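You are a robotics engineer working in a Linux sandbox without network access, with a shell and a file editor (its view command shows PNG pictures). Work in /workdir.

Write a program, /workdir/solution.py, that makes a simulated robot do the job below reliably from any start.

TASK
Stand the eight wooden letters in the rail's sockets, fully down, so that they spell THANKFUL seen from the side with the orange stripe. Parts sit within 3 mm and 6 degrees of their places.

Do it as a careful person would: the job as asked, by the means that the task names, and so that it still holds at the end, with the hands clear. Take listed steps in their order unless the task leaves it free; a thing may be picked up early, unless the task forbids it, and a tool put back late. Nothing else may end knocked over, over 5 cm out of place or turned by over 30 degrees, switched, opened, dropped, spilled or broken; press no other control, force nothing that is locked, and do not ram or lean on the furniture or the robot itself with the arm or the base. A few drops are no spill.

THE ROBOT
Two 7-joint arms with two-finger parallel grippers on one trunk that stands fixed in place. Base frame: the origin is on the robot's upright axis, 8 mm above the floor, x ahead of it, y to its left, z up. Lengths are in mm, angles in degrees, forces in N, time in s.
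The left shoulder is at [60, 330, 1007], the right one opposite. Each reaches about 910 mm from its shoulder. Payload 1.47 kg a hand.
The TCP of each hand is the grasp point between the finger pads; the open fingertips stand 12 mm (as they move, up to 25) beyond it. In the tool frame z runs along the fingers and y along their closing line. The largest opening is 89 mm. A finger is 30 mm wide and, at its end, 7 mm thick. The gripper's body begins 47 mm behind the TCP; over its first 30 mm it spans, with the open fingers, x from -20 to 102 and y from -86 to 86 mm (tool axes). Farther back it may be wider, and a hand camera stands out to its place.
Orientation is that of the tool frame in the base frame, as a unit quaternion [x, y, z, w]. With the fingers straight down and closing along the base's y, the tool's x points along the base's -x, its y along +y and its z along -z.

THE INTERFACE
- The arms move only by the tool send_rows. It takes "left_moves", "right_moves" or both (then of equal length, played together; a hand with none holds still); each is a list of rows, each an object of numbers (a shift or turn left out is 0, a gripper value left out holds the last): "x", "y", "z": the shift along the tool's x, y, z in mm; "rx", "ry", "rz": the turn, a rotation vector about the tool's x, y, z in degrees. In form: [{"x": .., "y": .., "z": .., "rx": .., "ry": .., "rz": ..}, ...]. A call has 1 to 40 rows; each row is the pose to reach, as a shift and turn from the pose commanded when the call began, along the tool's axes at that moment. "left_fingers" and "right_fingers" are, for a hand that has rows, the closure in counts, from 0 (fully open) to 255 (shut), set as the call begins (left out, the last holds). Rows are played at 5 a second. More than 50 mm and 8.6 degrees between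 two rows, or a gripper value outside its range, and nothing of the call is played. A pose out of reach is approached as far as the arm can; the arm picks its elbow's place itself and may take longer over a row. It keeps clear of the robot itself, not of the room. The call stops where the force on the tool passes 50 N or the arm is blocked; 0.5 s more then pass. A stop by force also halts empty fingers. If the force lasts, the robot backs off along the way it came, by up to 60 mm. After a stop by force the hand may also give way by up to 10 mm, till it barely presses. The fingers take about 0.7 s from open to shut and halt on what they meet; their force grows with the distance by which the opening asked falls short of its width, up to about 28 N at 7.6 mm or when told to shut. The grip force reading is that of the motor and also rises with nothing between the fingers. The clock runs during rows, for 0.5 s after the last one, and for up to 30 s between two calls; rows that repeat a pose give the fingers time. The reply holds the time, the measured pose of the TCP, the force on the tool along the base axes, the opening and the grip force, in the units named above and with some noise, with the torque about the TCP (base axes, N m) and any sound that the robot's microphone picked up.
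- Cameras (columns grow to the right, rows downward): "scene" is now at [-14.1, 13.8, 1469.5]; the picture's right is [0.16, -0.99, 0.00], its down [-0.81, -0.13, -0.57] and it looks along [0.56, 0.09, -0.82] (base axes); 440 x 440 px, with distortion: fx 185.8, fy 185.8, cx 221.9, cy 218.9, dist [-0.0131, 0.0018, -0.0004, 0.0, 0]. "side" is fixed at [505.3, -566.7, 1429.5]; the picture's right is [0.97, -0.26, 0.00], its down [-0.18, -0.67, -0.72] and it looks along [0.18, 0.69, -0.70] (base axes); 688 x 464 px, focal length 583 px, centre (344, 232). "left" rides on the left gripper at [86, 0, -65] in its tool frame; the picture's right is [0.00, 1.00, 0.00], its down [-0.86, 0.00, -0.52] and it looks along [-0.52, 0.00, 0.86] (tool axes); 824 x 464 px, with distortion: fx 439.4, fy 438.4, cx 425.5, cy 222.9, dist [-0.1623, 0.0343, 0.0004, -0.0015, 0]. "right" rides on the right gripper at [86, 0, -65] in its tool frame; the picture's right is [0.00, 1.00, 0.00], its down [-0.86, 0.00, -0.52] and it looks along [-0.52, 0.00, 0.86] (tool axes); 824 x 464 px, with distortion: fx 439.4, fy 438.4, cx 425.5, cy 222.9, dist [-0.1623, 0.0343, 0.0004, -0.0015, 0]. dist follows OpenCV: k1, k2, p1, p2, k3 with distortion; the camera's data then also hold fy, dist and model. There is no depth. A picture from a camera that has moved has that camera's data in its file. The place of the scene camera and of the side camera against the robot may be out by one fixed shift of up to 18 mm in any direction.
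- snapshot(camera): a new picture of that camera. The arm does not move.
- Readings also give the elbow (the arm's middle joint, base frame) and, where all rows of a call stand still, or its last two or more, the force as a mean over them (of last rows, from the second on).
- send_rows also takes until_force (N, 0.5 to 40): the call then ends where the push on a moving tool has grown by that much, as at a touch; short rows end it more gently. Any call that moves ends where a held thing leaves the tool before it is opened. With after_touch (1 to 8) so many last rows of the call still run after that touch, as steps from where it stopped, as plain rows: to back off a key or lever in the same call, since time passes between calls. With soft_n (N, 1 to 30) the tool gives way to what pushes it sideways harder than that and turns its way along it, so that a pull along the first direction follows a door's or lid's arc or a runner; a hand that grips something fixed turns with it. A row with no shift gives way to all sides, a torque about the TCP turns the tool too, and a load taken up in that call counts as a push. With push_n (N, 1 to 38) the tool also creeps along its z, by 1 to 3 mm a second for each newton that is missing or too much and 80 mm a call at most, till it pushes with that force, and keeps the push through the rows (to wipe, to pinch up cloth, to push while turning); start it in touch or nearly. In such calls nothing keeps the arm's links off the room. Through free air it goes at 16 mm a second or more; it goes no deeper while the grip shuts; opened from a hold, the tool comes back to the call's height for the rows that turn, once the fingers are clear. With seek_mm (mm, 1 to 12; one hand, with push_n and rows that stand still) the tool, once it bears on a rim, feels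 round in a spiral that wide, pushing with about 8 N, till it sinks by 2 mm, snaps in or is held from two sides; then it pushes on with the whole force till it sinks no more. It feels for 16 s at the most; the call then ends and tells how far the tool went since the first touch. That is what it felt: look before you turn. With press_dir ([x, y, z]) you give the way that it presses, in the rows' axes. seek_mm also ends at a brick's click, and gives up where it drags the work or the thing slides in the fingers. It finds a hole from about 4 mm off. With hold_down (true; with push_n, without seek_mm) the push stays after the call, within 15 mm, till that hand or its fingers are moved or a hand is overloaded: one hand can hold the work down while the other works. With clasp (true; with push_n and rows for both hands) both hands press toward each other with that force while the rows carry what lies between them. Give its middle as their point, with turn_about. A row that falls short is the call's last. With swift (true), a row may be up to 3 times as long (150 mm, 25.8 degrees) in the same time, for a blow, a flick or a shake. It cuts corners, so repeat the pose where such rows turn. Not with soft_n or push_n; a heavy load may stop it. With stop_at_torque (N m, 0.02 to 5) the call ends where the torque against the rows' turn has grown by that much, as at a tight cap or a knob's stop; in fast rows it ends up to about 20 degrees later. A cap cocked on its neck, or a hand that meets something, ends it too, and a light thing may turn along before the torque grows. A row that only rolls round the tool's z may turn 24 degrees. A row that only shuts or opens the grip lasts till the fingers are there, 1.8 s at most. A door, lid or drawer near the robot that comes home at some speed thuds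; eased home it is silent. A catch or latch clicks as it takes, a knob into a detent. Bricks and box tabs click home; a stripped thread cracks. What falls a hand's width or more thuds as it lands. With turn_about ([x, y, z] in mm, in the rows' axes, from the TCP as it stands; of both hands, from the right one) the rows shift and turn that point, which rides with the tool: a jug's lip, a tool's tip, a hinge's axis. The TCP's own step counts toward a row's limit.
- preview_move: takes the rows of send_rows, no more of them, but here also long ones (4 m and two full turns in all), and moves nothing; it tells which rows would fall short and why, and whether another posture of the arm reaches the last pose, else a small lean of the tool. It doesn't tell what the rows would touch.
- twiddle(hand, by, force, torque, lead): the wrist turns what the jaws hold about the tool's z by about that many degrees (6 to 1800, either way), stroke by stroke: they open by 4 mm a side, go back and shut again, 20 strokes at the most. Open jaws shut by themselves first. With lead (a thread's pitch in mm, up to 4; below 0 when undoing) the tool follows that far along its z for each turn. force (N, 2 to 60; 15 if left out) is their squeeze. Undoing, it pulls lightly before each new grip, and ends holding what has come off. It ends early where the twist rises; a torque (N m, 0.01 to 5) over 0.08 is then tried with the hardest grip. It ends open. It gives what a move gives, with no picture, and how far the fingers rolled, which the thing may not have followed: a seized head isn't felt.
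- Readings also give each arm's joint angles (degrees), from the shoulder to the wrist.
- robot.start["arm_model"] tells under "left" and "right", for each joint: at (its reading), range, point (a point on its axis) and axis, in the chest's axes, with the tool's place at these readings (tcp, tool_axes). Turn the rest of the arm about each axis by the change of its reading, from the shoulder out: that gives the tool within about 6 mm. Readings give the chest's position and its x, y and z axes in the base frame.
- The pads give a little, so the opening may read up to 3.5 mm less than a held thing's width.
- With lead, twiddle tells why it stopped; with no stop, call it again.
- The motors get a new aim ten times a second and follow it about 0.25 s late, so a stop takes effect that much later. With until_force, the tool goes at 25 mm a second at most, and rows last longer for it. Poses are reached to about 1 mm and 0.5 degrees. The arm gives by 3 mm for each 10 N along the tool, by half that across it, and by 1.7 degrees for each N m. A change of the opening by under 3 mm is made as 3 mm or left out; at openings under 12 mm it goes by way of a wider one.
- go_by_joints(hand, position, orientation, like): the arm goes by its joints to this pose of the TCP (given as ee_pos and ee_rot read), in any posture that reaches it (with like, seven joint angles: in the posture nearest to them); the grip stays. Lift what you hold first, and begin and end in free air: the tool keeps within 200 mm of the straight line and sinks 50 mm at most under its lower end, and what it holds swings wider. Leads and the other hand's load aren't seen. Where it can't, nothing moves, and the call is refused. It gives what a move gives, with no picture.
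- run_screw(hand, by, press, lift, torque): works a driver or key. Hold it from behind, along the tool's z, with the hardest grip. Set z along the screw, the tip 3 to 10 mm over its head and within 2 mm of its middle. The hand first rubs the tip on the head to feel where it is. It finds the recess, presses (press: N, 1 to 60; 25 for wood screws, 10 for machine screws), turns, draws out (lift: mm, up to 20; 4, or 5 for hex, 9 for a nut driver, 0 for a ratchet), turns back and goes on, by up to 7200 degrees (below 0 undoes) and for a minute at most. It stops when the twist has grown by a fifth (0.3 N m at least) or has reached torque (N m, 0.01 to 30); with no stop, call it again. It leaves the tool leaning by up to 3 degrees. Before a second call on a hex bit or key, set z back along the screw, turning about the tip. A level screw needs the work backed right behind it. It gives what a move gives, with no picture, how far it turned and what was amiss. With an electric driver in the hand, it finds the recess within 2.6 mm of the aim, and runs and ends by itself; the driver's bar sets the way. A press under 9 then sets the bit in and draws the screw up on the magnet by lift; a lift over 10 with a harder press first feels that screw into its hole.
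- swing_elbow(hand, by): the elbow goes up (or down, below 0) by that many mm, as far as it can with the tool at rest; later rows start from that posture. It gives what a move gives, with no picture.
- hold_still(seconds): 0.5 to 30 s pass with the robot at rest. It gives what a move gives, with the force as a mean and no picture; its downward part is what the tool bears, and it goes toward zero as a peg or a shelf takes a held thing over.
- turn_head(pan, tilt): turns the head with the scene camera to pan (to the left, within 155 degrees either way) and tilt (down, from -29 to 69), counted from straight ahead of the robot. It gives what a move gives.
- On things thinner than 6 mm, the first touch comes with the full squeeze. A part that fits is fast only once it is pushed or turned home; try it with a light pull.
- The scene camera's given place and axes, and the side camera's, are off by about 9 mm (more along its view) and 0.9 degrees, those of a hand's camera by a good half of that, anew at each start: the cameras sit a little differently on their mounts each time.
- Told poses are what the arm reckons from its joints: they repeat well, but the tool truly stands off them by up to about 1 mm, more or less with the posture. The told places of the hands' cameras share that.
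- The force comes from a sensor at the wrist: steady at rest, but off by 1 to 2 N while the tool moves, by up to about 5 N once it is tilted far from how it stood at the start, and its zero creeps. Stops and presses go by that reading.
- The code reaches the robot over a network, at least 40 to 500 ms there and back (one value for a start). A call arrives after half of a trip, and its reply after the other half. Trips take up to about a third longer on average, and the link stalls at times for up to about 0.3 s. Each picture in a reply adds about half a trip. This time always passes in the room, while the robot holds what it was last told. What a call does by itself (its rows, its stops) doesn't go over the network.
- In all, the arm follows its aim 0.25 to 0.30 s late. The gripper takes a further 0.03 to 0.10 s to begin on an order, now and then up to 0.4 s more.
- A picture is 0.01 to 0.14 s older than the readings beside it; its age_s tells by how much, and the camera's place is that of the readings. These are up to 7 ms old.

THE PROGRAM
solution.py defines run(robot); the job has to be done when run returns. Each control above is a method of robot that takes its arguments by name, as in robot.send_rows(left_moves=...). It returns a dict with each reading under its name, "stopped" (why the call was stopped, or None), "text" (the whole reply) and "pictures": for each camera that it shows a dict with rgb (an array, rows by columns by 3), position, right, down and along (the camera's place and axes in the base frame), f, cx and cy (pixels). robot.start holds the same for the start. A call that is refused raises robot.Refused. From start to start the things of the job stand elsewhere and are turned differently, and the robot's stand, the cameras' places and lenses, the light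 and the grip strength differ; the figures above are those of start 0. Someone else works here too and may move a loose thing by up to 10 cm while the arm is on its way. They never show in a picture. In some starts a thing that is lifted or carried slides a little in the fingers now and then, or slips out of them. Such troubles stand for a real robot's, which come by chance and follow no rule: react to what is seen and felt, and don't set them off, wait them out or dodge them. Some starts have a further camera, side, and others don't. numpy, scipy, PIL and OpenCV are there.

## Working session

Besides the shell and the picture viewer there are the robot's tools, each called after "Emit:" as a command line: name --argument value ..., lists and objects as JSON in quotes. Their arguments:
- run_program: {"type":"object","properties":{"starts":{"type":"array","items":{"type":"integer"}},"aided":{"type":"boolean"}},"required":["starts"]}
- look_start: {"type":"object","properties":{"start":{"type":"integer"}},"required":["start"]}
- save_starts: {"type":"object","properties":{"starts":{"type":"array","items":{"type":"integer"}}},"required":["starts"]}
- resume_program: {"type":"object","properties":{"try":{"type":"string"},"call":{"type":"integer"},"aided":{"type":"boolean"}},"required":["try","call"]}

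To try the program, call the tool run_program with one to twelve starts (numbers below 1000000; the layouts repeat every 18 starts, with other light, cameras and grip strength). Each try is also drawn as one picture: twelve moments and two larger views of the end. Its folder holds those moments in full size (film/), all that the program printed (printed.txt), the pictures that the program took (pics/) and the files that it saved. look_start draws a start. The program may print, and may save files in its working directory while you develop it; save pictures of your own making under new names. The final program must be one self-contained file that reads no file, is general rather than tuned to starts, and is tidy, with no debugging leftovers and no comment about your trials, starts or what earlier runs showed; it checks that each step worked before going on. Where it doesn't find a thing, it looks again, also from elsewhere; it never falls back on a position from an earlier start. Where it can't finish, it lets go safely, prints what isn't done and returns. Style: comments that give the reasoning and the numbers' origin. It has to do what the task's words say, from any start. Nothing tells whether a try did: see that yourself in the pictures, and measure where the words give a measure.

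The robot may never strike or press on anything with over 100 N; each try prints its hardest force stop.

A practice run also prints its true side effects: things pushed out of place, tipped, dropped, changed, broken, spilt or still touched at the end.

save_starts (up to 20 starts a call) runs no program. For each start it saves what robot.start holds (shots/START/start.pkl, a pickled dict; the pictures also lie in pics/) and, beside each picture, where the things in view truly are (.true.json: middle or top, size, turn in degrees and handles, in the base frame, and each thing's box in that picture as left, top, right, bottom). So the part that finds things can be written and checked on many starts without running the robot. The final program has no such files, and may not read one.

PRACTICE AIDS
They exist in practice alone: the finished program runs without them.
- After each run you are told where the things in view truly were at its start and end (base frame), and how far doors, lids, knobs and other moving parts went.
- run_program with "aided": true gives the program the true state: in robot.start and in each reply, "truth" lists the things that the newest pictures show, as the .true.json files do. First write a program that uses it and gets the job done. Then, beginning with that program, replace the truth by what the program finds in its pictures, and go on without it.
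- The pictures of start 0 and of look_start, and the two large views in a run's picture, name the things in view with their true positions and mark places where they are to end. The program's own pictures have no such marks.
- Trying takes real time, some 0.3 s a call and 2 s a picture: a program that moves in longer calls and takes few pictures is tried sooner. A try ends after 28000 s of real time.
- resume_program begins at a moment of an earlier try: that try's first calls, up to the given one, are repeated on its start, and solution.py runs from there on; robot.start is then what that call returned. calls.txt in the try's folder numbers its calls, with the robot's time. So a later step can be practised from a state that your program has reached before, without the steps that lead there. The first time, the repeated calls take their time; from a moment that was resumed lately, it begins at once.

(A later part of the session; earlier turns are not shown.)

Emit:
run_program --starts '[137,132,133,135,136]'

```text
start 137: the program ran to its end; ended at 739 s after 412 calls; force stops 0; side effects: none; picture: runs/021_start137/film.png
truly, at the start (base frame, mm): letter rail middle [767.0, -86.0, 749.0], turned -97.0 degrees; wooden letter middle [623.0, -318.0, 767.0], turned -51.0 degrees; wooden letter middle [658.0, -3.0, 744.0], turned -92.0 degrees; wooden letter middle [693.0, -291.0, 767.0], turned -90.0 degrees; wooden letter middle [680.0, 66.0, 767.0], turned 136.0 degrees; wooden letter middle [655.0, -59.0, 767.0], turned -95.0 degrees; wooden letter middle [647.0, -203.0, 767.0], turned -135.0 degrees; wooden letter middle [595.0, 19.0, 767.0], turned 99.0 degrees; wooden letter middle [643.0, -138.0, 744.0], turned -92.0 degrees
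truly, at the end (base frame, mm): letter rail middle [768.0, -85.0, 749.0], turned -97.0 degrees; wooden letter middle [787.0, 74.0, 780.0], turned 82.0 degrees; wooden letter middle [781.0, 29.0, 780.0], turned -97.0 degrees; wooden letter middle [776.0, -16.0, 780.0], turned -97.0 degrees; wooden letter middle [770.0, -62.0, 780.0], turned -97.0 degrees; wooden letter middle [765.0, -108.0, 780.0], turned -97.0 degrees; wooden letter middle [759.0, -153.0, 780.0], turned -97.0 degrees; wooden letter middle [754.0, -199.0, 780.0], turned 83.0 degrees; wooden letter middle [748.0, -244.0, 780.0], turned -97.0 degrees; small wooden pumpkin middle [655.0, -478.0, 751.0], turned -125.0 degrees; wooden leaf middle [666.0, 632.0, 762.0], turned -150.0 degrees; large wooden pumpkin middle [755.0, -488.0, 759.0], turned -35.0 degrees; wooden leaf middle [732.0, 617.0, 762.0], turned 110.0 degrees
Done: THANKFUL stands in the rail.

start 132: the program ran to its end; ended at 889 s after 523 calls; force stops 0; side effects: none; picture: runs/021_start132/film.png
truly, at the start (base frame, mm): letter rail middle [747.0, 73.0, 747.0], turned -78.0 degrees; wooden letter middle [579.0, -38.0, 766.0], turned 58.0 degrees; wooden letter middle [595.0, 168.0, 742.0], turned -52.0 degrees; wooden letter middle [678.0, -12.0, 766.0], turned 67.0 degrees; wooden letter middle [565.0, 234.0, 766.0], turned -17.0 degrees; wooden letter middle [570.0, 30.0, 766.0], turned 134.0 degrees; wooden letter middle [688.0, -217.0, 766.0], turned 71.0 degrees; wooden letter middle [593.0, 364.0, 766.0], turned -174.0 degrees; wooden letter middle [638.0, 82.0, 742.0], turned -112.0 degrees; small wooden pumpkin middle [687.0, -286.0, 750.0], turned -116.0 degrees; thread spool middle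 [777.0, 364.0, 757.0], turned 9.0 degrees
truly, at the end (base frame, mm): letter rail middle [748.0, 73.0, 747.0], turned -78.0 degrees; wooden letter middle [713.0, 241.0, 781.0], turned 102.0 degrees; wooden letter middle [723.0, 193.0, 781.0], turned -78.0 degrees; wooden letter middle [733.0, 145.0, 781.0], turned 102.0 degrees; wooden letter middle [743.0, 97.0, 781.0], turned -78.0 degrees; wooden letter middle [754.0, 49.0, 781.0], turned -78.0 degrees; wooden letter middle [764.0, 0.0, 781.0], turned -78.0 degrees; wooden letter middle [774.0, -48.0, 781.0], turned -79.0 degrees; wooden letter middle [784.0, -97.0, 781.0], turned -78.0 degrees; small wooden pumpkin middle [687.0, -286.0, 750.0], turned -116.0 degrees; leaf topper middle [730.0, -560.0, 736.0], turned -51.0 degrees
Looking again: the N slipped out of the fingers.
Done: THANKFUL stands in the rail.

start 133: the program ran to its end; ended at 1403 s after 721 calls; force stops 0; side effects: none; picture: runs/021_start133/film.png
truly, at the start (base frame, mm): letter rail middle [726.0, -43.0, 759.0], turned -86.0 degrees; wooden letter middle [636.0, -217.0, 778.0], turned 125.0 degrees; wooden letter middle [603.0, 37.0, 754.0], turned -83.0 degrees; wooden letter middle [655.0, -369.0, 778.0], turned -8.0 degrees; wooden letter middle [616.0, 132.0, 778.0], turned -109.0 degrees; wooden letter middle [568.0, 184.0, 778.0], turned 9.0 degrees; wooden letter middle [602.0, -345.0, 778.0], turned -113.0 degrees; wooden letter middle [639.0, -21.0, 778.0], turned -115.0 degrees; wooden letter middle [621.0, -99.0, 754.0], turned -125.0 degrees; small wooden pumpkin middle [641.0, -446.0, 760.0], turned -123.0 degrees; large wooden pumpkin middle [741.0, -452.0, 765.0], turned -33.0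 degrees; thread spool middle [826.0, -333.0, 769.0], turned 2.0 degrees; thread spool middle [876.0, -323.0, 769.0], turned 2.0 degrees; thread spool middle [806.0, 189.0, 769.0], turned 2.0 degrees; concrete plinth middle [727.0, -593.0, 828.0], turned -88.0 degrees; thread spool middle [926.0, -329.0, 769.0], turned 2.0 degrees
truly, at the end (base frame, mm): letter rail middle [726.0, -42.0, 759.0], turned -86.0 degrees; wooden letter middle [714.0, 126.0, 792.0], turned 94.0 degrees; wooden letter middle [717.0, 78.0, 792.0], turned 94.0 degrees; wooden letter middle [721.0, 30.0, 792.0], turned 94.0 degrees; wooden letter middle [724.0, -18.0, 792.0], turned -86.0 degrees; wooden letter middle [727.0, -66.0, 792.0], turned -86.0 degrees; wooden letter middle [731.0, -114.0, 792.0], turned -86.0 degrees; wooden letter middle [734.0, -162.0, 792.0], turned -85.0 degrees; wooden letter middle [737.0, -210.0, 792.0], turned -86.0 degrees; small wooden pumpkin middle [641.0, -446.0, 760.0], turned -123.0 degrees; wooden leaf middle [604.0, 663.0, 772.0], turned 32.0 degrees; rinse jar middle [491.0, 768.0, 813.0], turned 2.0 degrees; large wooden pumpkin middle [741.0, -452.0, 765.0], turned -33.0 degrees; concrete plinth middle [727.0, -593.0, 828.0], turned -88.0 degrees; wooden leaf middle [652.0, 720.0, 772.0], turned -18.0 degrees
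Looking again: the T slipped out of the fingers.
Looking again: the K slipped out of the fingers.
Looking again: the H slipped out of the fingers.
Looking again: the L slipped out of the fingers.
Looking again: the T slipped out of the fingers.
Looking again: the T slipped out of the fingers.
Done: THANKFUL stands in the rail.

start 135: the program ran to its end; ended at 571 s after 336 calls; force stops 0; side effects: none; picture: runs/021_start135/film.png
truly, at the start (base frame, mm): letter rail middle [677.0, -247.0, 739.0], turned 79.0 degrees; wooden letter middle [487.0, -251.0, 756.0], turned 103.0 degrees; wooden letter middle [551.0, -89.0, 734.0], turned -99.0 degrees; wooden letter middle [552.0, -420.0, 756.0], turned 72.0 degrees; wooden letter middle [597.0, -26.0, 756.0], turned -107.0 degrees; wooden letter middle [624.0, -131.0, 756.0], turned 158.0 degrees; wooden letter middle [550.0, -334.0, 756.0], turned -84.0 degrees; wooden letter middle [681.0, 63.0, 756.0], turned -170.0 degrees; wooden letter middle [596.0, -177.0, 734.0], turned -95.0 degrees; small wooden pumpkin middle [507.0, -559.0, 740.0], turned -135.0 degrees; large wooden pumpkin middle [604.0, -587.0, 746.0], turned -45.0 degrees; thread spool middle [713.0, -488.0, 750.0], turned -10.0 degrees; concrete plinth middle [560.0, -721.0, 809.0], turned -100.0 degrees; thread spool middle [804.0, 26.0, 750.0], turned -10.0 degrees; thread spool middle [764.0, -489.0, 750.0], turned -10.0 degrees
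truly, at the end (base frame, mm): letter rail middle [678.0, -246.0, 739.0], turned 79.0 degrees; wooden letter middle [648.0, -402.0, 770.0], turned -101.0 degrees; wooden letter middle [656.0, -358.0, 770.0], turned -101.0 degrees; wooden letter middle [665.0, -313.0, 770.0], turned 79.0 degrees; wooden letter middle [673.0, -269.0, 770.0], turned 79.0 degrees; wooden letter middle [682.0, -224.0, 770.0], turned 79.0 degrees; wooden letter middle [690.0, -179.0, 770.0], turned 79.0 degrees; wooden letter middle [699.0, -135.0, 770.0], turned -100.0 degrees; wooden letter middle [707.0, -90.0, 770.0], turned 79.0 degrees; small wooden pumpkin middle [507.0, -559.0, 740.0], turned -135.0 degrees; large wooden pumpkin middle [604.0, -587.0, 746.0], turned -45.0 degrees; rinse jar middle [622.0, 659.0, 793.0], turned -10.0 degrees; thread spool middle [713.0, -488.0, 750.0], turned -10.0 degrees; wooden leaf middle [710.0, 532.0, 752.0], turned 20.0 degrees; hammer middle [444.0, 731.0, 760.0], turned -72.0 degrees; concrete plinth middle [560.0, -721.0, 809.0], turned -100.0 degrees
Done: THANKFUL stands in the rail.

start 136: the program ran to its end; ended at 745 s after 417 calls; force stops 0; side effects: none; picture: runs/021_start136/film.png
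truly, at the start (base frame, mm): letter rail middle [681.0, -37.0, 743.0], turned -83.0 degrees; wooden letter middle [676.0, -276.0, 761.0], turned 69.0 degrees; wooden letter middle [570.0, 120.0, 738.0], turned -68.0 degrees; wooden letter middle [600.0, -126.0, 761.0], turned -40.0 degrees; wooden letter middle [512.0, 222.0, 761.0], turned -162.0 degrees; wooden letter middle [587.0, -199.0, 761.0], turned 151.0 degrees; wooden letter middle [761.0, -268.0, 761.0], turned 21.0 degrees; wooden letter middle [617.0, 251.0, 761.0], turned 157.0 degrees; wooden letter middle [577.0, -68.0, 738.0], turned -82.0 degrees; thread spool middle [765.0, 247.0, 755.0], turned 6.0 degrees; small wooden pumpkin middle [642.0, -398.0, 746.0], turned -119.0 degrees
truly, at the end (base frame, mm): letter rail middle [681.0, -37.0, 743.0], turned -83.0 degrees; wooden letter middle [662.0, 123.0, 774.0], turned 97.0 degrees; wooden letter middle [668.0, 77.0, 774.0], turned -84.0 degrees; wooden letter middle [673.0, 31.0, 774.0], turned -83.0 degrees; wooden letter middle [678.0, -14.0, 774.0], turned -83.0 degrees; wooden letter middle [683.0, -60.0, 774.0], turned -84.0 degrees; wooden letter middle [689.0, -105.0, 774.0], turned -83.0 degrees; wooden letter middle [694.0, -151.0, 774.0], turned 97.0 degrees; wooden letter middle [699.0, -196.0, 774.0], turned -83.0 degrees; small wooden pumpkin middle [642.0, -398.0, 746.0], turned -119.0 degrees; wooden leaf middle [532.0, 707.0, 757.0], turned -144.0 degrees; wooden leaf middle [599.0, 699.0, 757.0], turned 116.0 degrees; rinse jar middle [413.0, 804.0, 798.0], turned 6.0 degrees; large wooden pumpkin middle [743.0, -397.0, 750.0], turned -29.0 degrees; concrete plinth middle [738.0, -538.0, 811.0], turned -84.0 degrees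; wooden leaf middle [577.0, 767.0, 757.0], turned -14.0 degrees
Done: THANKFUL stands in the rail.
```

```bash
cd /workdir; python dg.py 021 | cut -c1-200
```

```text
== 021_start132 16 steps 72 pictures
  #10 N l T18a* ~0.83/0.5 !MISHAP the N slipped out of the fingers
  #19 A l T18a* ~0.83/1.8 h0.70,0.70(-0.7,0.2,-0.0;0) r0.87/1.2 p12.7 p13.5 p14.9 p13.8 p14.2 h0.73,0.73(0.0,-0.0,-0.0;-0) r0.89/0.3 p9.1 f0.1 r0.88/0.3 ~0.76/0.6
  #32 K l W18a* ~0.88/1.4 h0.35,0.56(-0.7,0.4,-1.3;0) r0.92/1.4 p13.0 p12.6 p11.0 p11.9 p10.5 f7.6 P3.2 r0.85/0.1 ~0.78/0.4
  #41 H l T10a* ~0.85/1.3 h0.75,0.78(-1.2,0.5,-0.1;-0) r0.86/0.6 p11.8 p12.4 p12.5 p13.7 p9.2 f-1.0 r0.84/0.4 ~0.83/0.5
  #47 N l T45t ~0.89/1.8 h0.71,0.78(-0.8,0.6,0.8;5) d1.6 ~0.87/2.0
  #50 N l T10a* ~0.87/1.8 h0.78,0.78(-0.3,0.5,-0.0;0) r0.83/0.4 p13.0 p13.4 p13.1 p13.5 p8.5 f-0.3 r0.80/0.2 ~0.77/0.5
  #59 L r W25f* ~0.60/1.6 h0.45,0.46(0.6,-0.0,0.0;1) r0.89/1.3 p9.3 f-0.8 r0.85/1.2 ~0.70/0.9
  #62 U l W36a* ~0.76/1.9 h0.59,0.64(-2.4,0.5,1.3;1) r0.89/0.6 p8.8 f6.8 P1.5 r0.82/0.5 ~0.82/0.5
== 021_start133 19 steps 119 pictures
  #10 F r W10f* ~0.80/1.0 h0.81,0.82(-0.2,0.3,0.1;-0) r0.90/0.4 p13.6 p14.5 p8.3 f0.6 r0.89/0.7 ~0.88/0.3
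  #16 N l W25f* ~0.87/0.8 h0.74,0.78(0.2,0.5,0.8;1) r0.93/0.1 p11.6 p11.9 p8.4 f-1.1 r0.91/0.5 ~0.81/0.8
  #19 T l T25a* ~0.82/0.8 !MISHAP the T slipped out of the fingers
  #31 K r T18a* ~0.79/1.5 !MISHAP the K slipped out of the fingers
  #40 K r T10a* ~0.85/0.5 h0.77,0.78(-0.1,0.1,0.0;-0) r0.82/0.4 p8.3 f3.2 r0.84/0.9 ~0.78/1.0
  #46 H r W90t ~0.86/0.7 h0.45,0.79(-1.5,-0.1,2.0;-3) d0.6 ~0.88/1.2
  #52 H l T18a* ~0.90/1.0 !MISHAP the H slipped out of the fingers
  #67 L r W90t ~0.82/0.5 !MISHAP the L slipped out of the fingers
  #79 L r W54t ~0.67/0.6 h0.40,0.40(-0.9,-0.2,-0.0;-0) d-0.9 ~0.67/0.7
  #88 T l W45t ~0.90/1.3 !MISHAP the T slipped out of the fingers
  #97 T l W36t ~0.87/0.4 !MISHAP the T slipped out of the fingers
  #109 T l T10a* ~0.87/0.7 h0.80,0.80(-0.1,0.1,0.0;-0) r0.87/0.5 p8.5 f5.1 r0.81/0.7 ~0.80/0.4
== 021_start135 12 steps 53 pictures
  #22 N r T0a* ~0.85/2.1 h0.73,0.76(0.1,0.1,-0.0;0) r0.82/0.3 p11.1 p7.7 f-1.0 r0.93/0.5 ~0.80/0.7
== 021_start136 13 steps 57 pictures
  #10 A l T10a* ~0.82/0.8 h0.61,0.70(-1.4,0.1,5.3;1) r0.87/0.3 p12.0 p7.3 f-0.2 r0.89/0.2 ~0.74/0.9
  #16 N r T18a* ~0.85/0.3 h0.61,0.74(-1.5,-0.1,2.0;-1) r0.84/0.3 p11.8 p12.5 p6.5 f-0.5 r0.85/1.0 ~0.83/0.5
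  #22 U r W31f* ~0.81/1.0 h0.74,0.76(-0.6,-0.0,0.1;0) r0.89/0.3 p12.0 p11.5 p13.4 p12.8 p12.4 h0.77,0.78(-0.1,0.0,0.1;0) r0.91/0.4 p15.7 p7.7 f3.0 r0.85/0.4 ~0.84/0.7
  #47 L r T0a* ~0.79/1.6 h0.84,0.84(0.1,-0.2,-0.0;-0) r0.83/0.7 p11.7 p11.8 p12.0 p8.5 f-0.6 r0.78/0.2 ~0.62/0.8
== 021_start137 14 steps 60 pictures
  #13 K r W18f* ~0.82/1.8 h0.73,0.75(0.1,-0.1,0.1;-0) r0.94/0.4 p11.2 p12.2 p7.6 f-0.7 r0.84/0.2 ~0.75/0.7
  #22 T l W31f* ~0.83/0.2 h0.63,0.71(-0.9,0.5,1.6;0) r0.90/0.1 p7.2 f-2.5 r0.92/0.2 ~0.71/0.6
  #37 L r W54t ~0.87/0.4 h0.47,0.49(-0.3,-0.1,0.1;0) d-0.5 ~0.53/0.8
  #40 L r T10a* ~0.77/1.0 h0.86,0.86(0.4,-0.1,-0.0;-0) r0.79/1.0 p11.6 p12.1 p12.0 p11.7 p12.9 h0.86,0.86(-0.0,0.0,-0.0;-0) r0.77/0.2 p7.0 f-0.7 r0.79/0.8 ~0.66/0.8
```

```bash
cd /workdir && cat build.sh && wc -l src/*.py solution.py && cat src/10_shapes.py src/20_vision.py
```

```text
#!/bin/bash
cd /workdir; cat src/[0-9]*.py > sol.py
   295 src/10_shapes.py
   289 src/20_vision.py
   152 src/30_letters.py
    75 src/40_desk.py
   149 src/50_arm.py
   274 src/60_plan.py
   434 src/70_job.py
    23 src/90_dev.py
  1691 solution.py
  3382 total
import collections
import contextlib
import itertools
import operator

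import cv2
import numpy as np
from scipy import ndimage
from scipy.spatial.transform import Rotation

WORD = "THANKFUL"
HANDS = ("left", "right")
SIDE = {"left": 1, "right": -1}
X, Y, Z = np.eye(3)


# ---------------------------------------------------------------- geometry

def pose(R=None, p=None):
    T = np.eye(4)
    if R is not None:
        T[:3, :3] = R
    if p is not None:
        T[:3, 3] = p
    return T


def shift(p):
    return pose(p=p)


def turn(rotvec):
    """Rotation matrix of a rotation vector in degrees."""
    return cv2.Rodrigues(np.radians(np.asarray(rotvec, float)))[0]


def rotvec(R):
    return np.degrees(Rotation.from_matrix(R[:3, :3]).as_rotvec())


def inverse(T):
    return pose(T[:3, :3].T, -T[:3, :3].T @ T[:3, 3])


def apply(T, points):
    return np.asarray(points, float) @ T[:3, :3].T + T[:3, 3]


def norm(v):
    return np.linalg.norm(v, axis=-1)


def unit(v):
    return v / np.maximum(norm(v), 1e-9)[..., None]


def heading_of(direction):
    return np.degrees(np.arctan2(direction[..., 1], direction[..., 0]))


def twisted(T, step, pivot):
    """T shifted by step[:3] and turned by step[3:] about the pivot, all in base axes."""
    R = turn(step[3:])
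    return pose(R, pivot - R @ pivot + step[:3]) @ T


def apart(A, B, point=(0, 0, 0)):
    """Distance (at a point of theirs) and angle between two poses."""
    return norm(apply(A, point) - apply(B, point)), norm(rotvec(inverse(A) @ B))


def lattice(low, high, step):
    """Points that fill a box, its faces included."""
    axes = [np.linspace(a, b, int(np.ceil(abs(b - a) / step)) + 1) for a, b in zip(low, high)]
    return np.stack(np.meshgrid(*axes, indexing="ij"), -1).reshape(-1, len(axes))


# ---------------------------------------------------------------- the kit's shapes
# Proportions read off rectified close-up pictures, in mm for a rail 400 mm long. The
# kit's true size is one common factor, which is measured anew in every run.
# A letter's frame: origin in the middle of its sole, x to the reader's right, y away from
# the reader, z up. The rail's frame is alike, so its stripe lies toward -y.

WIDTH, THICK, HEIGHT, FOOT, BEVEL = 38.0, 18.0, 64.0, 14.0, 1.0
MIDDLE = np.array([0, 0, HEIGHT / 2])
RAIL = np.array([400.0, 54.0, 28.0])
SOCKET = np.array([38.85, 18.8, 14.0])
PITCH = 47.03
SOCKET_X = (np.arange(len(WORD)) - 3.5) * PITCH
STRIPE = (-196.4, -26.15, 196.4, -19.8)


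def rectangle(x0, y0, x1, y1):
    return [(x0, y0), (x1, y0), (x1, y1), (x0, y1)]


def mirrored(right_half):
    return right_half + [(-x, z) for x, z in reversed(right_half)]


def arc(radius, angles):
    return [(radius * np.cos(a), 31 + radius * np.sin(a)) for a in np.radians(angles)]


# Outlines in (x, z), with the wood to the left of the way round.
GLYPHS = {
    "T": [mirrored([(5.5, 14), (5.5, 54), (19, 54), (19, 64)])],
    "H": [mirrored([(9, 34), (9, 14), (19, 14), (19, 64), (9, 64), (9, 44)])],
    "A": [mirrored([(6, 24), (8.3, 14), (19, 14), (5.7, 64)]), [(-3.8, 33), (0, 49.7), (3.8, 33)]],
    "N": [[(-19, 14), (-9, 14), (-9, 45.4), (8.8, 14), (19, 14), (19, 64), (9, 64), (9, 32.6),
           (-8.8, 64), (-19, 64)]],
    "K": [[(-19, 14), (-9, 14), (-9, 34), (6, 14), (18.8, 14), (-0.3, 40.4), (18.7, 64),
           (6.3, 64), (-9, 45.3), (-9, 64), (-19, 64)]],
    "F": [[(-19, 14), (-9, 14), (-9, 34), (11, 34), (11, 44), (-9, 44), (-9, 54), (19, 54),
           (19, 64), (-19, 64)]],
    "U": [mirrored(arc(19, [-63.5, -45, -30, -15, 0]) + [(19, 64), (9, 64)]
                   + arc(9, [0, -26, -52, -77]))],
    "L": [[(-19, 14), (19, 14), (19, 24), (-9, 24), (-9, 64), (-19, 64)]],
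}
SYMMETRIC = "THAU"      # these read the same from behind


class Shape:
    """Points along a solid's edges, each with its tangent and its two faces' normals."""

    def set_edges(self, edges, spacing):
        rows = []
        for a, b, first, second in edges:
            a, b = np.array(a, float), np.array(b, float)
            count = max(1, round(norm(b - a) / spacing))
            margin = min(1.0 / norm(b - a), 0.3)        # corners are rounded by blur
            for t in margin + (1 - 2 * margin) * (np.arange(count) + 0.5) / count:
                rows.append([a + t * (b - a), unit(b - a), first, second])
        rows = np.array(rows, float)
        self.points, self.tangents, self.normals = rows[:, 0], rows[:, 1], rows[:, 2:]

    def hides(self, points, eye):
        """Which of the points this solid hides from the eye (both in its own frame)."""
        ray = eye - points
        ray = np.where(np.abs(ray) < 1e-6, 1e-6, ray)
        a, b = (self.low - points) / ray, (self.high - points) / ray
        enter = np.maximum(np.minimum(a, b).max(1), 0)
        leave = np.minimum(np.maximum(a, b).min(1), 1)
        hidden = enter < leave
        t = np.linspace(enter[hidden], leave[hidden], 16, axis=1)[:, 1:-1, None]
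        hidden[hidden] = self.contains(points[hidden, None] + t * ray[hidden, None]).any(1)
        return hidden


def sides(outline):
    """Each side of a plane outline: its two ends and its outward normal."""
    for a, b in zip(outline, outline[1:] + outline[:1]):
        yield a, b, unit(np.array([b[1] - a[1], a[0] - b[0]], float))


def block_edges(half_x, half_y, bottom, top):
    walls = list(sides(rectangle(-half_x, -half_y, half_x, half_y)))
    for (a, b, n), (_, _, following) in zip(walls, walls[1:] + walls[:1]):
        yield (*a, bottom), (*b, bottom), (*n, 0), -Z
        yield (*a, top), (*b, top), (*n, 0), Z
        yield (*b, bottom), (*b, top), (*n, 0), (*following, 0)


class LetterShape(Shape):
    low = np.array([-WIDTH / 2, -THICK / 2, 0])
    high = np.array([WIDTH / 2, THICK / 2, HEIGHT])

    def __init__(self, outlines):
        edges = list(block_edges(WIDTH / 2, THICK / 2, BEVEL, FOOT))
        paint = []
        for outline in outlines:
            walls = list(sides(outline))
            for (a, b, n), (_, c, m) in zip(walls, walls[1:] + walls[:1]):
                normal = (n[0], 0, n[1])
                if a[1] == b[1] == FOOT:        # glued to the foot, whose top takes its part
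                    normal = Z
                else:
                    edges += [((a[0], y, a[1]), (b[0], y, b[1]), normal, np.sign(y) * Y)
                              for y in (-THICK / 2, THICK / 2)]
                    count = max(1, round(norm(np.subtract(a, b)) / 5))
                    paint += [((x, y, z), normal) for y in (-5, 0, 5)
                              for x, z in np.linspace(a, b, 2 * count + 1)[1::2]]
                if n @ m < 0.85:                # a gentler bend shows no edge
                    following = Z if b[1] == c[1] == FOOT else (m[0], 0, m[1])
                    edges.append(((b[0], -THICK / 2, b[1]), (b[0], THICK / 2, b[1]),
                                  normal, following))
        self.set_edges(edges, 2.5)
        # The face as a bitmap of 4 cells a mm.
        self.face = np.zeros((int(4 * HEIGHT) + 1, int(4 * WIDTH) + 1), np.uint8)
        cv2.fillPoly(self.face, [np.int32(np.round(4 * np.add(o, (WIDTH / 2, 0))))
                                 for o in outlines], 1)
        core = ndimage.distance_transform_edt(np.pad(self.face, 1))[1:-1, 1:-1] > 8
        paint += [((4 * i + 3 - WIDTH / 2, y, 4 * k + 1), np.sign(y) * Y)
                  for k, i in np.argwhere(core[4::16, 12::16]) for y in (-THICK / 2, THICK / 2)]
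        self.face[:int(4 * FOOT)] = 1
        wood = [((x, y, z), (*n, 0)) for z in (4, 10)
                for a, b, n in sides(rectangle(*self.low[:2], *self.high[:2]))
                for x, y in np.linspace(a, b, 9)[1::2]]
        wood += [((x, y, 0), -Z) for x, y in lattice((-14, -4), (14, 4), 10)]
        # Spots (place, normal) on the painted and on the bare faces.
        self.paint, self.wood = np.array(paint, float), np.array(wood, float)

    def contains(self, points):
        cells = np.clip(np.round(4 * (points - self.low)), 0, 4 * (self.high - self.low)).astype(int)
        within = ((points >= self.low) & (points <= self.high)).all(-1)
        return within & (self.face[cells[..., 2], cells[..., 0]] > 0)


class RailShape(Shape):
    low, high = RAIL * (-0.5, -0.5, 0), RAIL * (0.5, 0.5, 1)

    def __init__(self):
        edges = [e for e in block_edges(RAIL[0] / 2, RAIL[1] / 2, 0, RAIL[2])
                 # The top edge beside the stripe blurs into the stripe's own.
                 if not (e[0][1] == e[1][1] < 0 and e[0][2] == RAIL[2])]
        for x in SOCKET_X:
            mouth = rectangle(x - SOCKET[0] / 2, -SOCKET[1] / 2, x + SOCKET[0] / 2, SOCKET[1] / 2)
            edges += [((*a, RAIL[2]), (*b, RAIL[2]), Z, Z) for a, b, _ in sides(mouth)]
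        edges += [((*a, RAIL[2]), (*b, RAIL[2]), Z, Z) for a, b, _ in sides(rectangle(*STRIPE))]
        self.set_edges(edges, 4.0)

    def contains(self, points):
        x, y, z = np.moveaxis(points, -1, 0)
        hollow = ((np.abs(x[..., None] - SOCKET_X).min(-1) < SOCKET[0] / 2)
                  & (np.abs(y) < SOCKET[1] / 2) & (z > RAIL[2] - SOCKET[2]))
        return ((points >= self.low) & (points <= self.high)).all(-1) & ~hollow


SHAPES = {name: LetterShape(outlines) for name, outlines in GLYPHS.items()}
SHAPES["rail"] = RailShape()


class Body:
    """A shape at a pose and a size."""

    def __init__(self, name, T, scale):
        self.name, self.shape, self.T, self.scale = name, SHAPES[name], T, scale

    def at(self, T):
        return Body(self.name, T, self.scale)

    def to_base(self, points):
        return apply(self.T, self.scale * np.asarray(points, float))

    def to_own(self, points):
        return apply(inverse(self.T), points) / self.scale

    def distance(self, points):
        """From the points to the box round the body."""
        own = self.to_own(points)
        return self.scale * norm(own - np.clip(own, self.shape.low, self.shape.high))

    @property
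    def centre(self):
        return self.to_base((self.shape.low + self.shape.high) / 2)

    @property
    def corners(self):
        return self.to_base(list(itertools.product(*zip(self.shape.low, self.shape.high))))


# ---------------------------------------------------------------- the gripper's shape

FULL_OPENING = 88.8
CAMERA_PLACE = np.array([86.0, 0, -65])
CAMERA_AXIS = np.array([-0.517, 0, 0.856])


def tip_reach(opening):
    """How far the fingertips stand beyond the TCP: they swing on links 55 mm long, which
    gives the stated 12 mm when open and 25 mm at the most."""
    return np.sqrt(55.0 ** 2 - (opening / 2 - 9) ** 2) - 30


def finger_boxes(opening):
    """Pad, its backing and the knuckle of both fingers as boxes (low, high) in tool axes,
    as one hand's camera shows the other hand."""
    tip, inner = tip_reach(opening), opening / 2
    for half_x, depth, first, last in ((16, 7, 46, 0), (9.5, 13.5, 46, 8), (16, 21, 64, 39)):
        for y0, y1 in ((inner, inner + depth), (-inner - depth, -inner)):
            yield (-half_x, y0, tip - first), (half_x, y1, tip - last)



# The rest of the hand, measured likewise: links, housing, side box, camera, its strut, flange,
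# and the wrist, which may bulge to any side.
HAND_POINTS = np.concatenate([lattice(low, high, step) for low, high, step in (
    ((-9, -62, -45), (9, 62, -34), 9), ((-9, -80, -78), (9, 80, -45), 9),
    ((-27, -56, -90), (36, 56, -43), 9), ((-60, -40, -120), (-30, 40, -78), 14),
    ((72, -16, -102), (114, 16, -62), 11), ((38, -8, -128), (72, 8, -95), 17),
    ((-40, -56, -230), (40, 56, -90), 20), ((-100, -100, -260), (100, 100, -230), 30))])


def hand_points(opening):
    return np.concatenate([HAND_POINTS] + [lattice(*box, 7) for box in finger_boxes(opening)])

# ---------------------------------------------------------------- pictures and edge fitting

class Camera:
    """A hand's camera: where it is told to sit on the tool, and the correction to that."""

    def __init__(self, tool, picture):
        self.told = inverse(tool) @ told_camera_pose(picture)
        self.correction = np.eye(4)
        self.table_colour = np.full(3, 160.0)


def told_camera_pose(picture):
    axes = np.array([picture["right"], picture["down"], picture["along"]], float).T
    return pose(Rotation.from_matrix(axes).as_matrix(), picture["position"])


class View:
    """One picture of a hand's camera."""

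    def __init__(self, picture, camera, opening):
        self.camera, self.told, self.opening = camera, told_camera_pose(picture), opening
        self.tool = self.told @ inverse(camera.told)
        self.focal = np.array([picture["f"], picture.get("fy", picture["f"])])
        self.centre = np.array([picture["cx"], picture["cy"]])
        self.lens = np.array(picture.get("dist", np.zeros(5)), float)
        self.rgb = cv2.GaussianBlur(np.asarray(picture["rgb"], np.float32), (0, 0), 0.7)
        # Pixels that show the room: neither the picture's border nor the hand's own fingers.
        self.inside = np.pad(np.ones(np.subtract(self.rgb.shape[:2], 8), np.uint8), 4)
        self.clear = self.inside.copy()
        for low, high in finger_boxes(opening):
            corners = lattice(np.subtract(low, (1, 0.6, 1)), np.add(high, (1, 0.6, 1)), 12)
            pixels = self.project(apply(self.tool, corners))
            pixels = pixels[np.abs(pixels).max(1) < 5000]
            if len(pixels) > 2:
                cv2.fillConvexPoly(self.clear, cv2.convexHull(np.int32(pixels)), 0)

    @property
    def T(self):
        return self.told @ self.camera.correction

    @property
    def eye(self):
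        return self.T[:3, 3]

    def project(self, points):
        local = apply(inverse(self.T), points)
        depth = np.maximum(local[..., 2], 1e-3)
        x, y = local[..., 0] / depth, local[..., 1] / depth
        k1, k2, p1, p2, k3 = self.lens
        r2 = x * x + y * y
        radial = 1 + r2 * (k1 + r2 * (k2 + r2 * k3))
        bent = np.stack([x * radial + 2 * p1 * x * y + p2 * (r2 + 2 * x * x),
                         y * radial + 2 * p2 * x * y + p1 * (r2 + 2 * y * y)], -1)
        # The lens model holds within the field of view only (60 degrees off the axis).
        return np.where(r2[..., None] < 3, bent * self.focal + self.centre, -9999.0)

    def sample(self, pixels, image=None):
        image = self.rgb if image is None else image
        flat = np.asarray(pixels, np.float32).reshape(-1, 2)
        # remap takes maps of under 32767 columns, so fold the list into rows.
        folded = np.pad(flat, ((0, 256 - len(flat) % 256), (0, 0))).reshape(-1, 256, 2)
        values = cv2.remap(image, folded, None, cv2.INTER_LINEAR)
        channels = image.shape[2:]
        return values.reshape(-1, *channels)[:len(flat)].reshape(*pixels.shape[:-1], *channels)

    def shows(self, points, bodies=()):
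        """Which points are in the picture and hidden by none of the bodies."""
        pixels = self.project(points)
        between_pads = np.abs(apply(inverse(self.tool), points)[..., 1]) < self.opening / 2 + 2
        seen = np.where(between_pads, self.sample(pixels, self.inside), self.sample(pixels, self.clear)) > 0
        for body in bodies:
            seen[seen] = ~body.shape.hides(body.to_own(points[seen]), body.to_own(self.eye))
        return seen

    def visible_edges(self, body, others=()):
        """Indices of the body's edge points that should show here."""
        shape = body.shape
        sight = unit(body.to_own(self.eye) - shape.points)
        facing = np.einsum("nfk,nk->nf", shape.normals, sight)
        # A face seen at a grazing angle is a sliver; only its outer edge can be told.
        sliver = (facing.min(1) > 0) & (facing.min(1) < 0.07)
        end_on = np.abs((shape.tangents * sight).sum(1)) > 0.985
        index = np.flatnonzero((facing.max(1) > 0) & ~sliver & ~end_on)
        for other in others:        # a foot flush in its socket leaves no edge
            index = index[other.distance(body.to_base(shape.points[index])) > 1.5]
        lifted = shape.points[index] + 0.4 * shape.normals[index].sum(1)
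        return index[self.shows(body.to_base(lifted), [body, *others])]

    def edge_pixels(self, body, index):
        """Where these edge points fall, their normals there, and pixels per mm along them."""
        points = body.shape.points[index]
        pixels = self.project(body.to_base(points))
        along = self.project(body.to_base(points + body.shape.tangents[index])) - pixels
        return pixels, unit(along[:, ::-1] * (1, -1)), norm(along)

    def visible_spots(self, body, spots, others=()):
        """Those spots on the body's faces that show here, and how squarely each is seen."""
        facing = (unit(body.to_own(self.eye) - spots[:, 0]) * spots[:, 1]).sum(1)
        spots, facing = spots[facing > 0.2], facing[facing > 0.2]
        points = body.to_base(spots[:, 0] + 0.4 * spots[:, 1])
        seen = self.shows(points, [body, *others])
        return points[seen], facing[seen]


class Matches:
    """For each visible edge point of a body, the colour step found nearest across the edge."""

    def __init__(self, view, body, radius, others=()):
        self.view = view
        self.index = view.visible_edges(body, others)
        pixels, self.across, stretch = view.edge_pixels(body, self.index)
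        offsets = np.arange(-radius - 1, radius + 1.1, 0.5)
        line = pixels[:, None] + offsets[:, None] * self.across[:, None]
        along = (self.across[:, ::-1] * (1, -1))[:, None]
        profile = sum(view.sample(line + k * along) for k in (-1.5, 0, 1.5)) / 3
        slope = norm(profile[:, 2:] - profile[:, :-2])
        before, here, after = slope[:, :-2], slope[:, 1:-1], slope[:, 2:]
        offsets = offsets[2:-2]
        peaks = np.sqrt(here) * ((here >= before) & (here > after))
        best = np.arange(len(pixels)), (peaks * np.exp(-(offsets / radius) ** 2)).argmax(1)
        bend = np.minimum(before[best] - 2 * here[best] + after[best], -1e-6)
        self.offset = offsets[best[1]] + np.clip((before - after)[best] / (4 * bend), -0.25, 0.25)
        self.found = pixels + self.offset[:, None] * self.across
        # Grain makes steps of up to 4 grey levels a pixel; from 12 on a step is surely real.
        self.strength = np.clip((peaks[best] ** 2 - 4) / 8, 0, 1)
        # Points that crowd together in the picture repeat each other.
        self.weight = np.minimum(stretch / 1.5, 1)

    def agreement(self):
        """How much of the outline is found where it should be, and how much was looked for."""
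        return (self.weight * self.strength * np.exp(-(self.offset / 1.6) ** 2)).sum(), self.weight.sum()

    def equations(self, body, pivot, tolerance):
        """Weighted residuals in pixels, and their slopes for a twist of the body about the
        pivot, for a twist of the camera on its mount, and for the body's size."""
        view, points = self.view, body.to_base(body.shape.points[self.index])
        pixels = view.project(points)
        residual = ((self.found - pixels) * self.across).sum(1)
        weight = np.sqrt(self.weight * self.strength) / (1 + (residual / tolerance) ** 2)
        slope = np.stack([((view.project(points + 0.1 * axis) - pixels) * self.across).sum(1)
                          for axis in (X, Y, Z)], 1) * 10 * weight[:, None]
        R = view.T[:3, :3]
        return (residual * weight,
                np.c_[slope, np.radians(np.cross(points - pivot, slope))],
                -np.c_[slope @ R, np.radians(np.cross(points - view.eye, slope)) @ R],
                (slope * (points - body.T[:3, 3])).sum(1) / body.scale)


# How far a fit may move a body: spreads along x, y, z in mm, then about them in degrees.
ON_TABLE = (10, 10, 0.1, 0.01, 0.01, 10)
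LEVEL = (10, 10, 1, 0.05, 0.05, 5)
ANYHOW = (5, 5, 5, 8, 8, 8)
# How many pixels from each edge a fit looks, round by round.
NEAR, WIDE = (4, 3, 2), (12, 8, 5, 3, 2)
SCORE = operator.itemgetter(0)      # of a (score, body) pair


def fit(body, views, spread, radii=(6, 4, 3, 2), others=(), frame=None):
    """Move the body till its edges lie on those in the pictures. The spread counts in the
    given frame, else in base axes at the body's centre."""
    frame = shift(body.centre) if frame is None else frame
    pivot, axes = frame[:3, 3], np.kron(np.eye(2), frame[:3, :3])
    stiffness = axes @ np.diag(1 / np.square(spread, dtype=float)) @ axes.T
    start, total = body.T, np.zeros(6)
    for radius in radii:
        matches = [Matches(view, body, radius, others) for view in views]
        for tolerance in (radius, radius * 0.7, radius * 0.5):
            A, b = stiffness.copy(), -stiffness @ total
            for match in matches:
                residual, slope, _, _ = match.equations(body, pivot + total[:3], tolerance)
                A += slope.T @ slope
                b += slope.T @ residual
            total += np.linalg.solve(A, b)
            body = body.at(twisted(start, total, pivot))
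    return body


def edge_score(body, views, others=()):
    """The share of the body's outline that the pictures bear out; little in view counts less."""
    found, sought = np.sum([Matches(v, body, 3, others).agreement() for v in views] + [(0, 8)], 0)
    return found / sought


# ---------------------------------------------------------------- finding the rail

def rail_lookalikes(view, top, low, high, yaws, scales):
    """Rough poses for the rail, best first, by matching its look from above (orange stripe,
    brown top, dark sockets, on a bluish table) with the picture laid flat at a given height."""
    cell, half = 3.0, 78
    margin = cell * half
    xs, ys = (np.arange(a - margin, b + margin + cell, cell) for a, b in zip(low, high))
    plane = np.stack(np.meshgrid(xs, ys, [top], indexing="ij"), -1)[:, :, 0]
    pixels = view.project(plane)
    rgb, seen = view.sample(pixels), np.float32(view.sample(pixels, view.clear))
    warmth = (rgb[..., 0] - rgb[..., 2]) * seen
    local = cv2.GaussianBlur(warmth, (0, 0), 4) / (cv2.GaussianBlur(seen, (0, 0), 4) + 1e-3)
    warmth = np.clip(warmth - local, -40, 60) * seen
    offsets = lattice((-margin, -margin, 0), (margin, margin, 0), cell).reshape(2 * half + 1, -1, 3)
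    variants, scores = list(itertools.product(yaws, scales)), []
    for yaw, scale in variants:
        own = offsets @ turn(yaw * Z) / scale + (RAIL[2] - 1) * Z
        wood = SHAPES["rail"].contains(own)
        stripe = wood & (own[..., 1] < STRIPE[3])
        look = np.float32(1.0 * SHAPES["rail"].contains(own * (1, 1, 0)) + wood + 2.0 * stripe)
        look = cv2.GaussianBlur(look, (0, 0), 0.8) - cv2.GaussianBlur(look, (0, 0), 4)
        scores.append(cv2.matchTemplate(warmth, look / np.linalg.norm(look), cv2.TM_CCORR))
    which, scores = np.argmax(scores, 0), np.max(scores, 0)
    places = plane[half:-half, half:-half]
    while scores.max() > 0:
        best = np.unravel_index(scores.argmax(), scores.shape)
        yaw, scale = variants[which[best]]
        rail = Body("rail", pose(turn(yaw * Z), places[best] - RAIL[2] * scale * Z), scale)
        yield rail
        scores[(np.abs(rail.to_own(places)) < (150, 15, np.inf)).all(-1)] = 0


def rail_in_view(view, rough=None):
    """The rail as one picture shows it, near a rough pose or anywhere in reach; None if it
    doesn't. One picture can't tell size from distance, so any likely height will do."""
    if rough:
        place, yaw = rough.T[:2, 3], heading_of(rough.T[:3, 0])
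        starts = rail_lookalikes(view, rough.to_base(RAIL[2] * Z)[2], place - 24, place + 24,
                                 yaw + np.arange(-3, 3.1, 1.5), rough.scale * np.arange(0.91, 1.1, 0.03))
    else:
        starts = rail_lookalikes(view, 760, (450, -550), (950, 550), range(0, 360, 3), (0.9, 0.97, 1.04, 1.11))
    spread = (10, 10, 15, 0.5, 0.7, 3)
    for rail in itertools.islice(starts, 1 if rough else 10):
        rail = fit(rail, [view], spread, (8, 6, 4, 3, 2))
        # The sockets repeat, so a fit may sit one of them off.
        fits = [fit(rail.at(rail.T @ shift(k * PITCH * rail.scale * X)), [view], spread) for k in (-1, 0, 1)]
        rail = max(fits, key=lambda rail: edge_score(rail, [view]))
        if edge_score(rail, [view]) > 0.6:
            return rail
    return None


def rail_again(old, views, letters):
    """The rail, once its size and height are known, even if it has been shifted; or None."""
    def rated(rail):
        rail = fit(rail, views, ON_TABLE, WIDE, letters)
        riders = [letter.at(rail.T @ inverse(old.T) @ letter.T) for letter in letters]
        return edge_score(rail, views, riders), rail

    fits = [rated(old)]
    if fits[0][0] < 0.78:
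        place, yaws = old.T[:2, 3], heading_of(old.T[:3, 0]) + np.arange(-45, 46, 2.5)
        for view in views:
            starts = rail_lookalikes(view, old.to_base(RAIL[2] * Z)[2], place - 150, place + 150, yaws, [old.scale])
            fits += map(rated, itertools.islice(starts, 2))
        best = max(fits, key=SCORE)[1]
        fits += [rated(best.at(best.T @ shift(x * X))) for x in range(-100, 101, 10)]
    score, rail = max(fits, key=SCORE)
    trace('rail again', fits[0][0], score, rail.T[:3, 3], heading_of(rail.T[:3, 0]))  #DEV
    return rail if score > 0.55 else None


def calibrate(sightings):
    """Fit the rail's pose, the kit's size and both cameras' mounts to all the sightings
    {view: rail} together. The arm's own travel between the pictures is the yardstick."""
    views = list(sightings)
    matches = [Matches(view, sightings[view], 2) for view in views]
    cameras = list(dict.fromkeys(view.camera for view in views))
    rail = Body("rail", pose(turn(heading_of(sightings[views[0]].T[:3, 0]) * Z), sightings[views[0]].T[:3, 3]), 1.0)
    # Unknowns: the rail (level on the table), its size, then each mount (stated to be off by
    # some 5 mm and half a degree). Each picture's pose also has the arm's own small error.
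    spread = np.r_[50, 50, 50, 1e-3, 1e-3, 20, 0.2, np.tile([6, 6, 8, 0.7, 0.7, 0.7], len(cameras))]
    arm_error = np.diag(1 / np.square([0.15, 0.15, 0.15, 0.025, 0.025, 0.025]))
    for step, tolerance in enumerate((100, 100, 10, 4, 3, 2, 2, 2)):
        if step in (4, 6):
            matches = [Matches(view, rail, tolerance + 1) for view in views]
        A = np.diag(1 / spread ** 2)
        b = -A @ np.concatenate([np.zeros(7)] + [np.r_[c.correction[:3, 3], rotvec(c.correction)]
                                                 for c in cameras])
        for match in matches:
            residual, by_pose, by_mount, by_size = match.equations(rail, rail.T[:3, 3], tolerance)
            slope = np.zeros((len(residual), len(spread)))
            first = 7 + 6 * cameras.index(match.view.camera)
            slope[:, :6], slope[:, 6], slope[:, first:first + 6] = by_pose, by_size, by_mount
            link = slope.T @ by_mount
            absorbed = link @ np.linalg.inv(by_mount.T @ by_mount + arm_error)
            A += slope.T @ slope - absorbed @ link.T
            b += slope.T @ residual - absorbed @ by_mount.T @ residual
        change = np.linalg.solve(A, b)
        rail = Body("rail", twisted(rail.T, change[:6], rail.T[:3, 3]), rail.scale + change[6])
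        for camera, twist in zip(cameras, change[7:].reshape(-1, 6)):
            camera.correction = camera.correction @ pose(turn(twist[3:]), twist[:3])
    return rail
```

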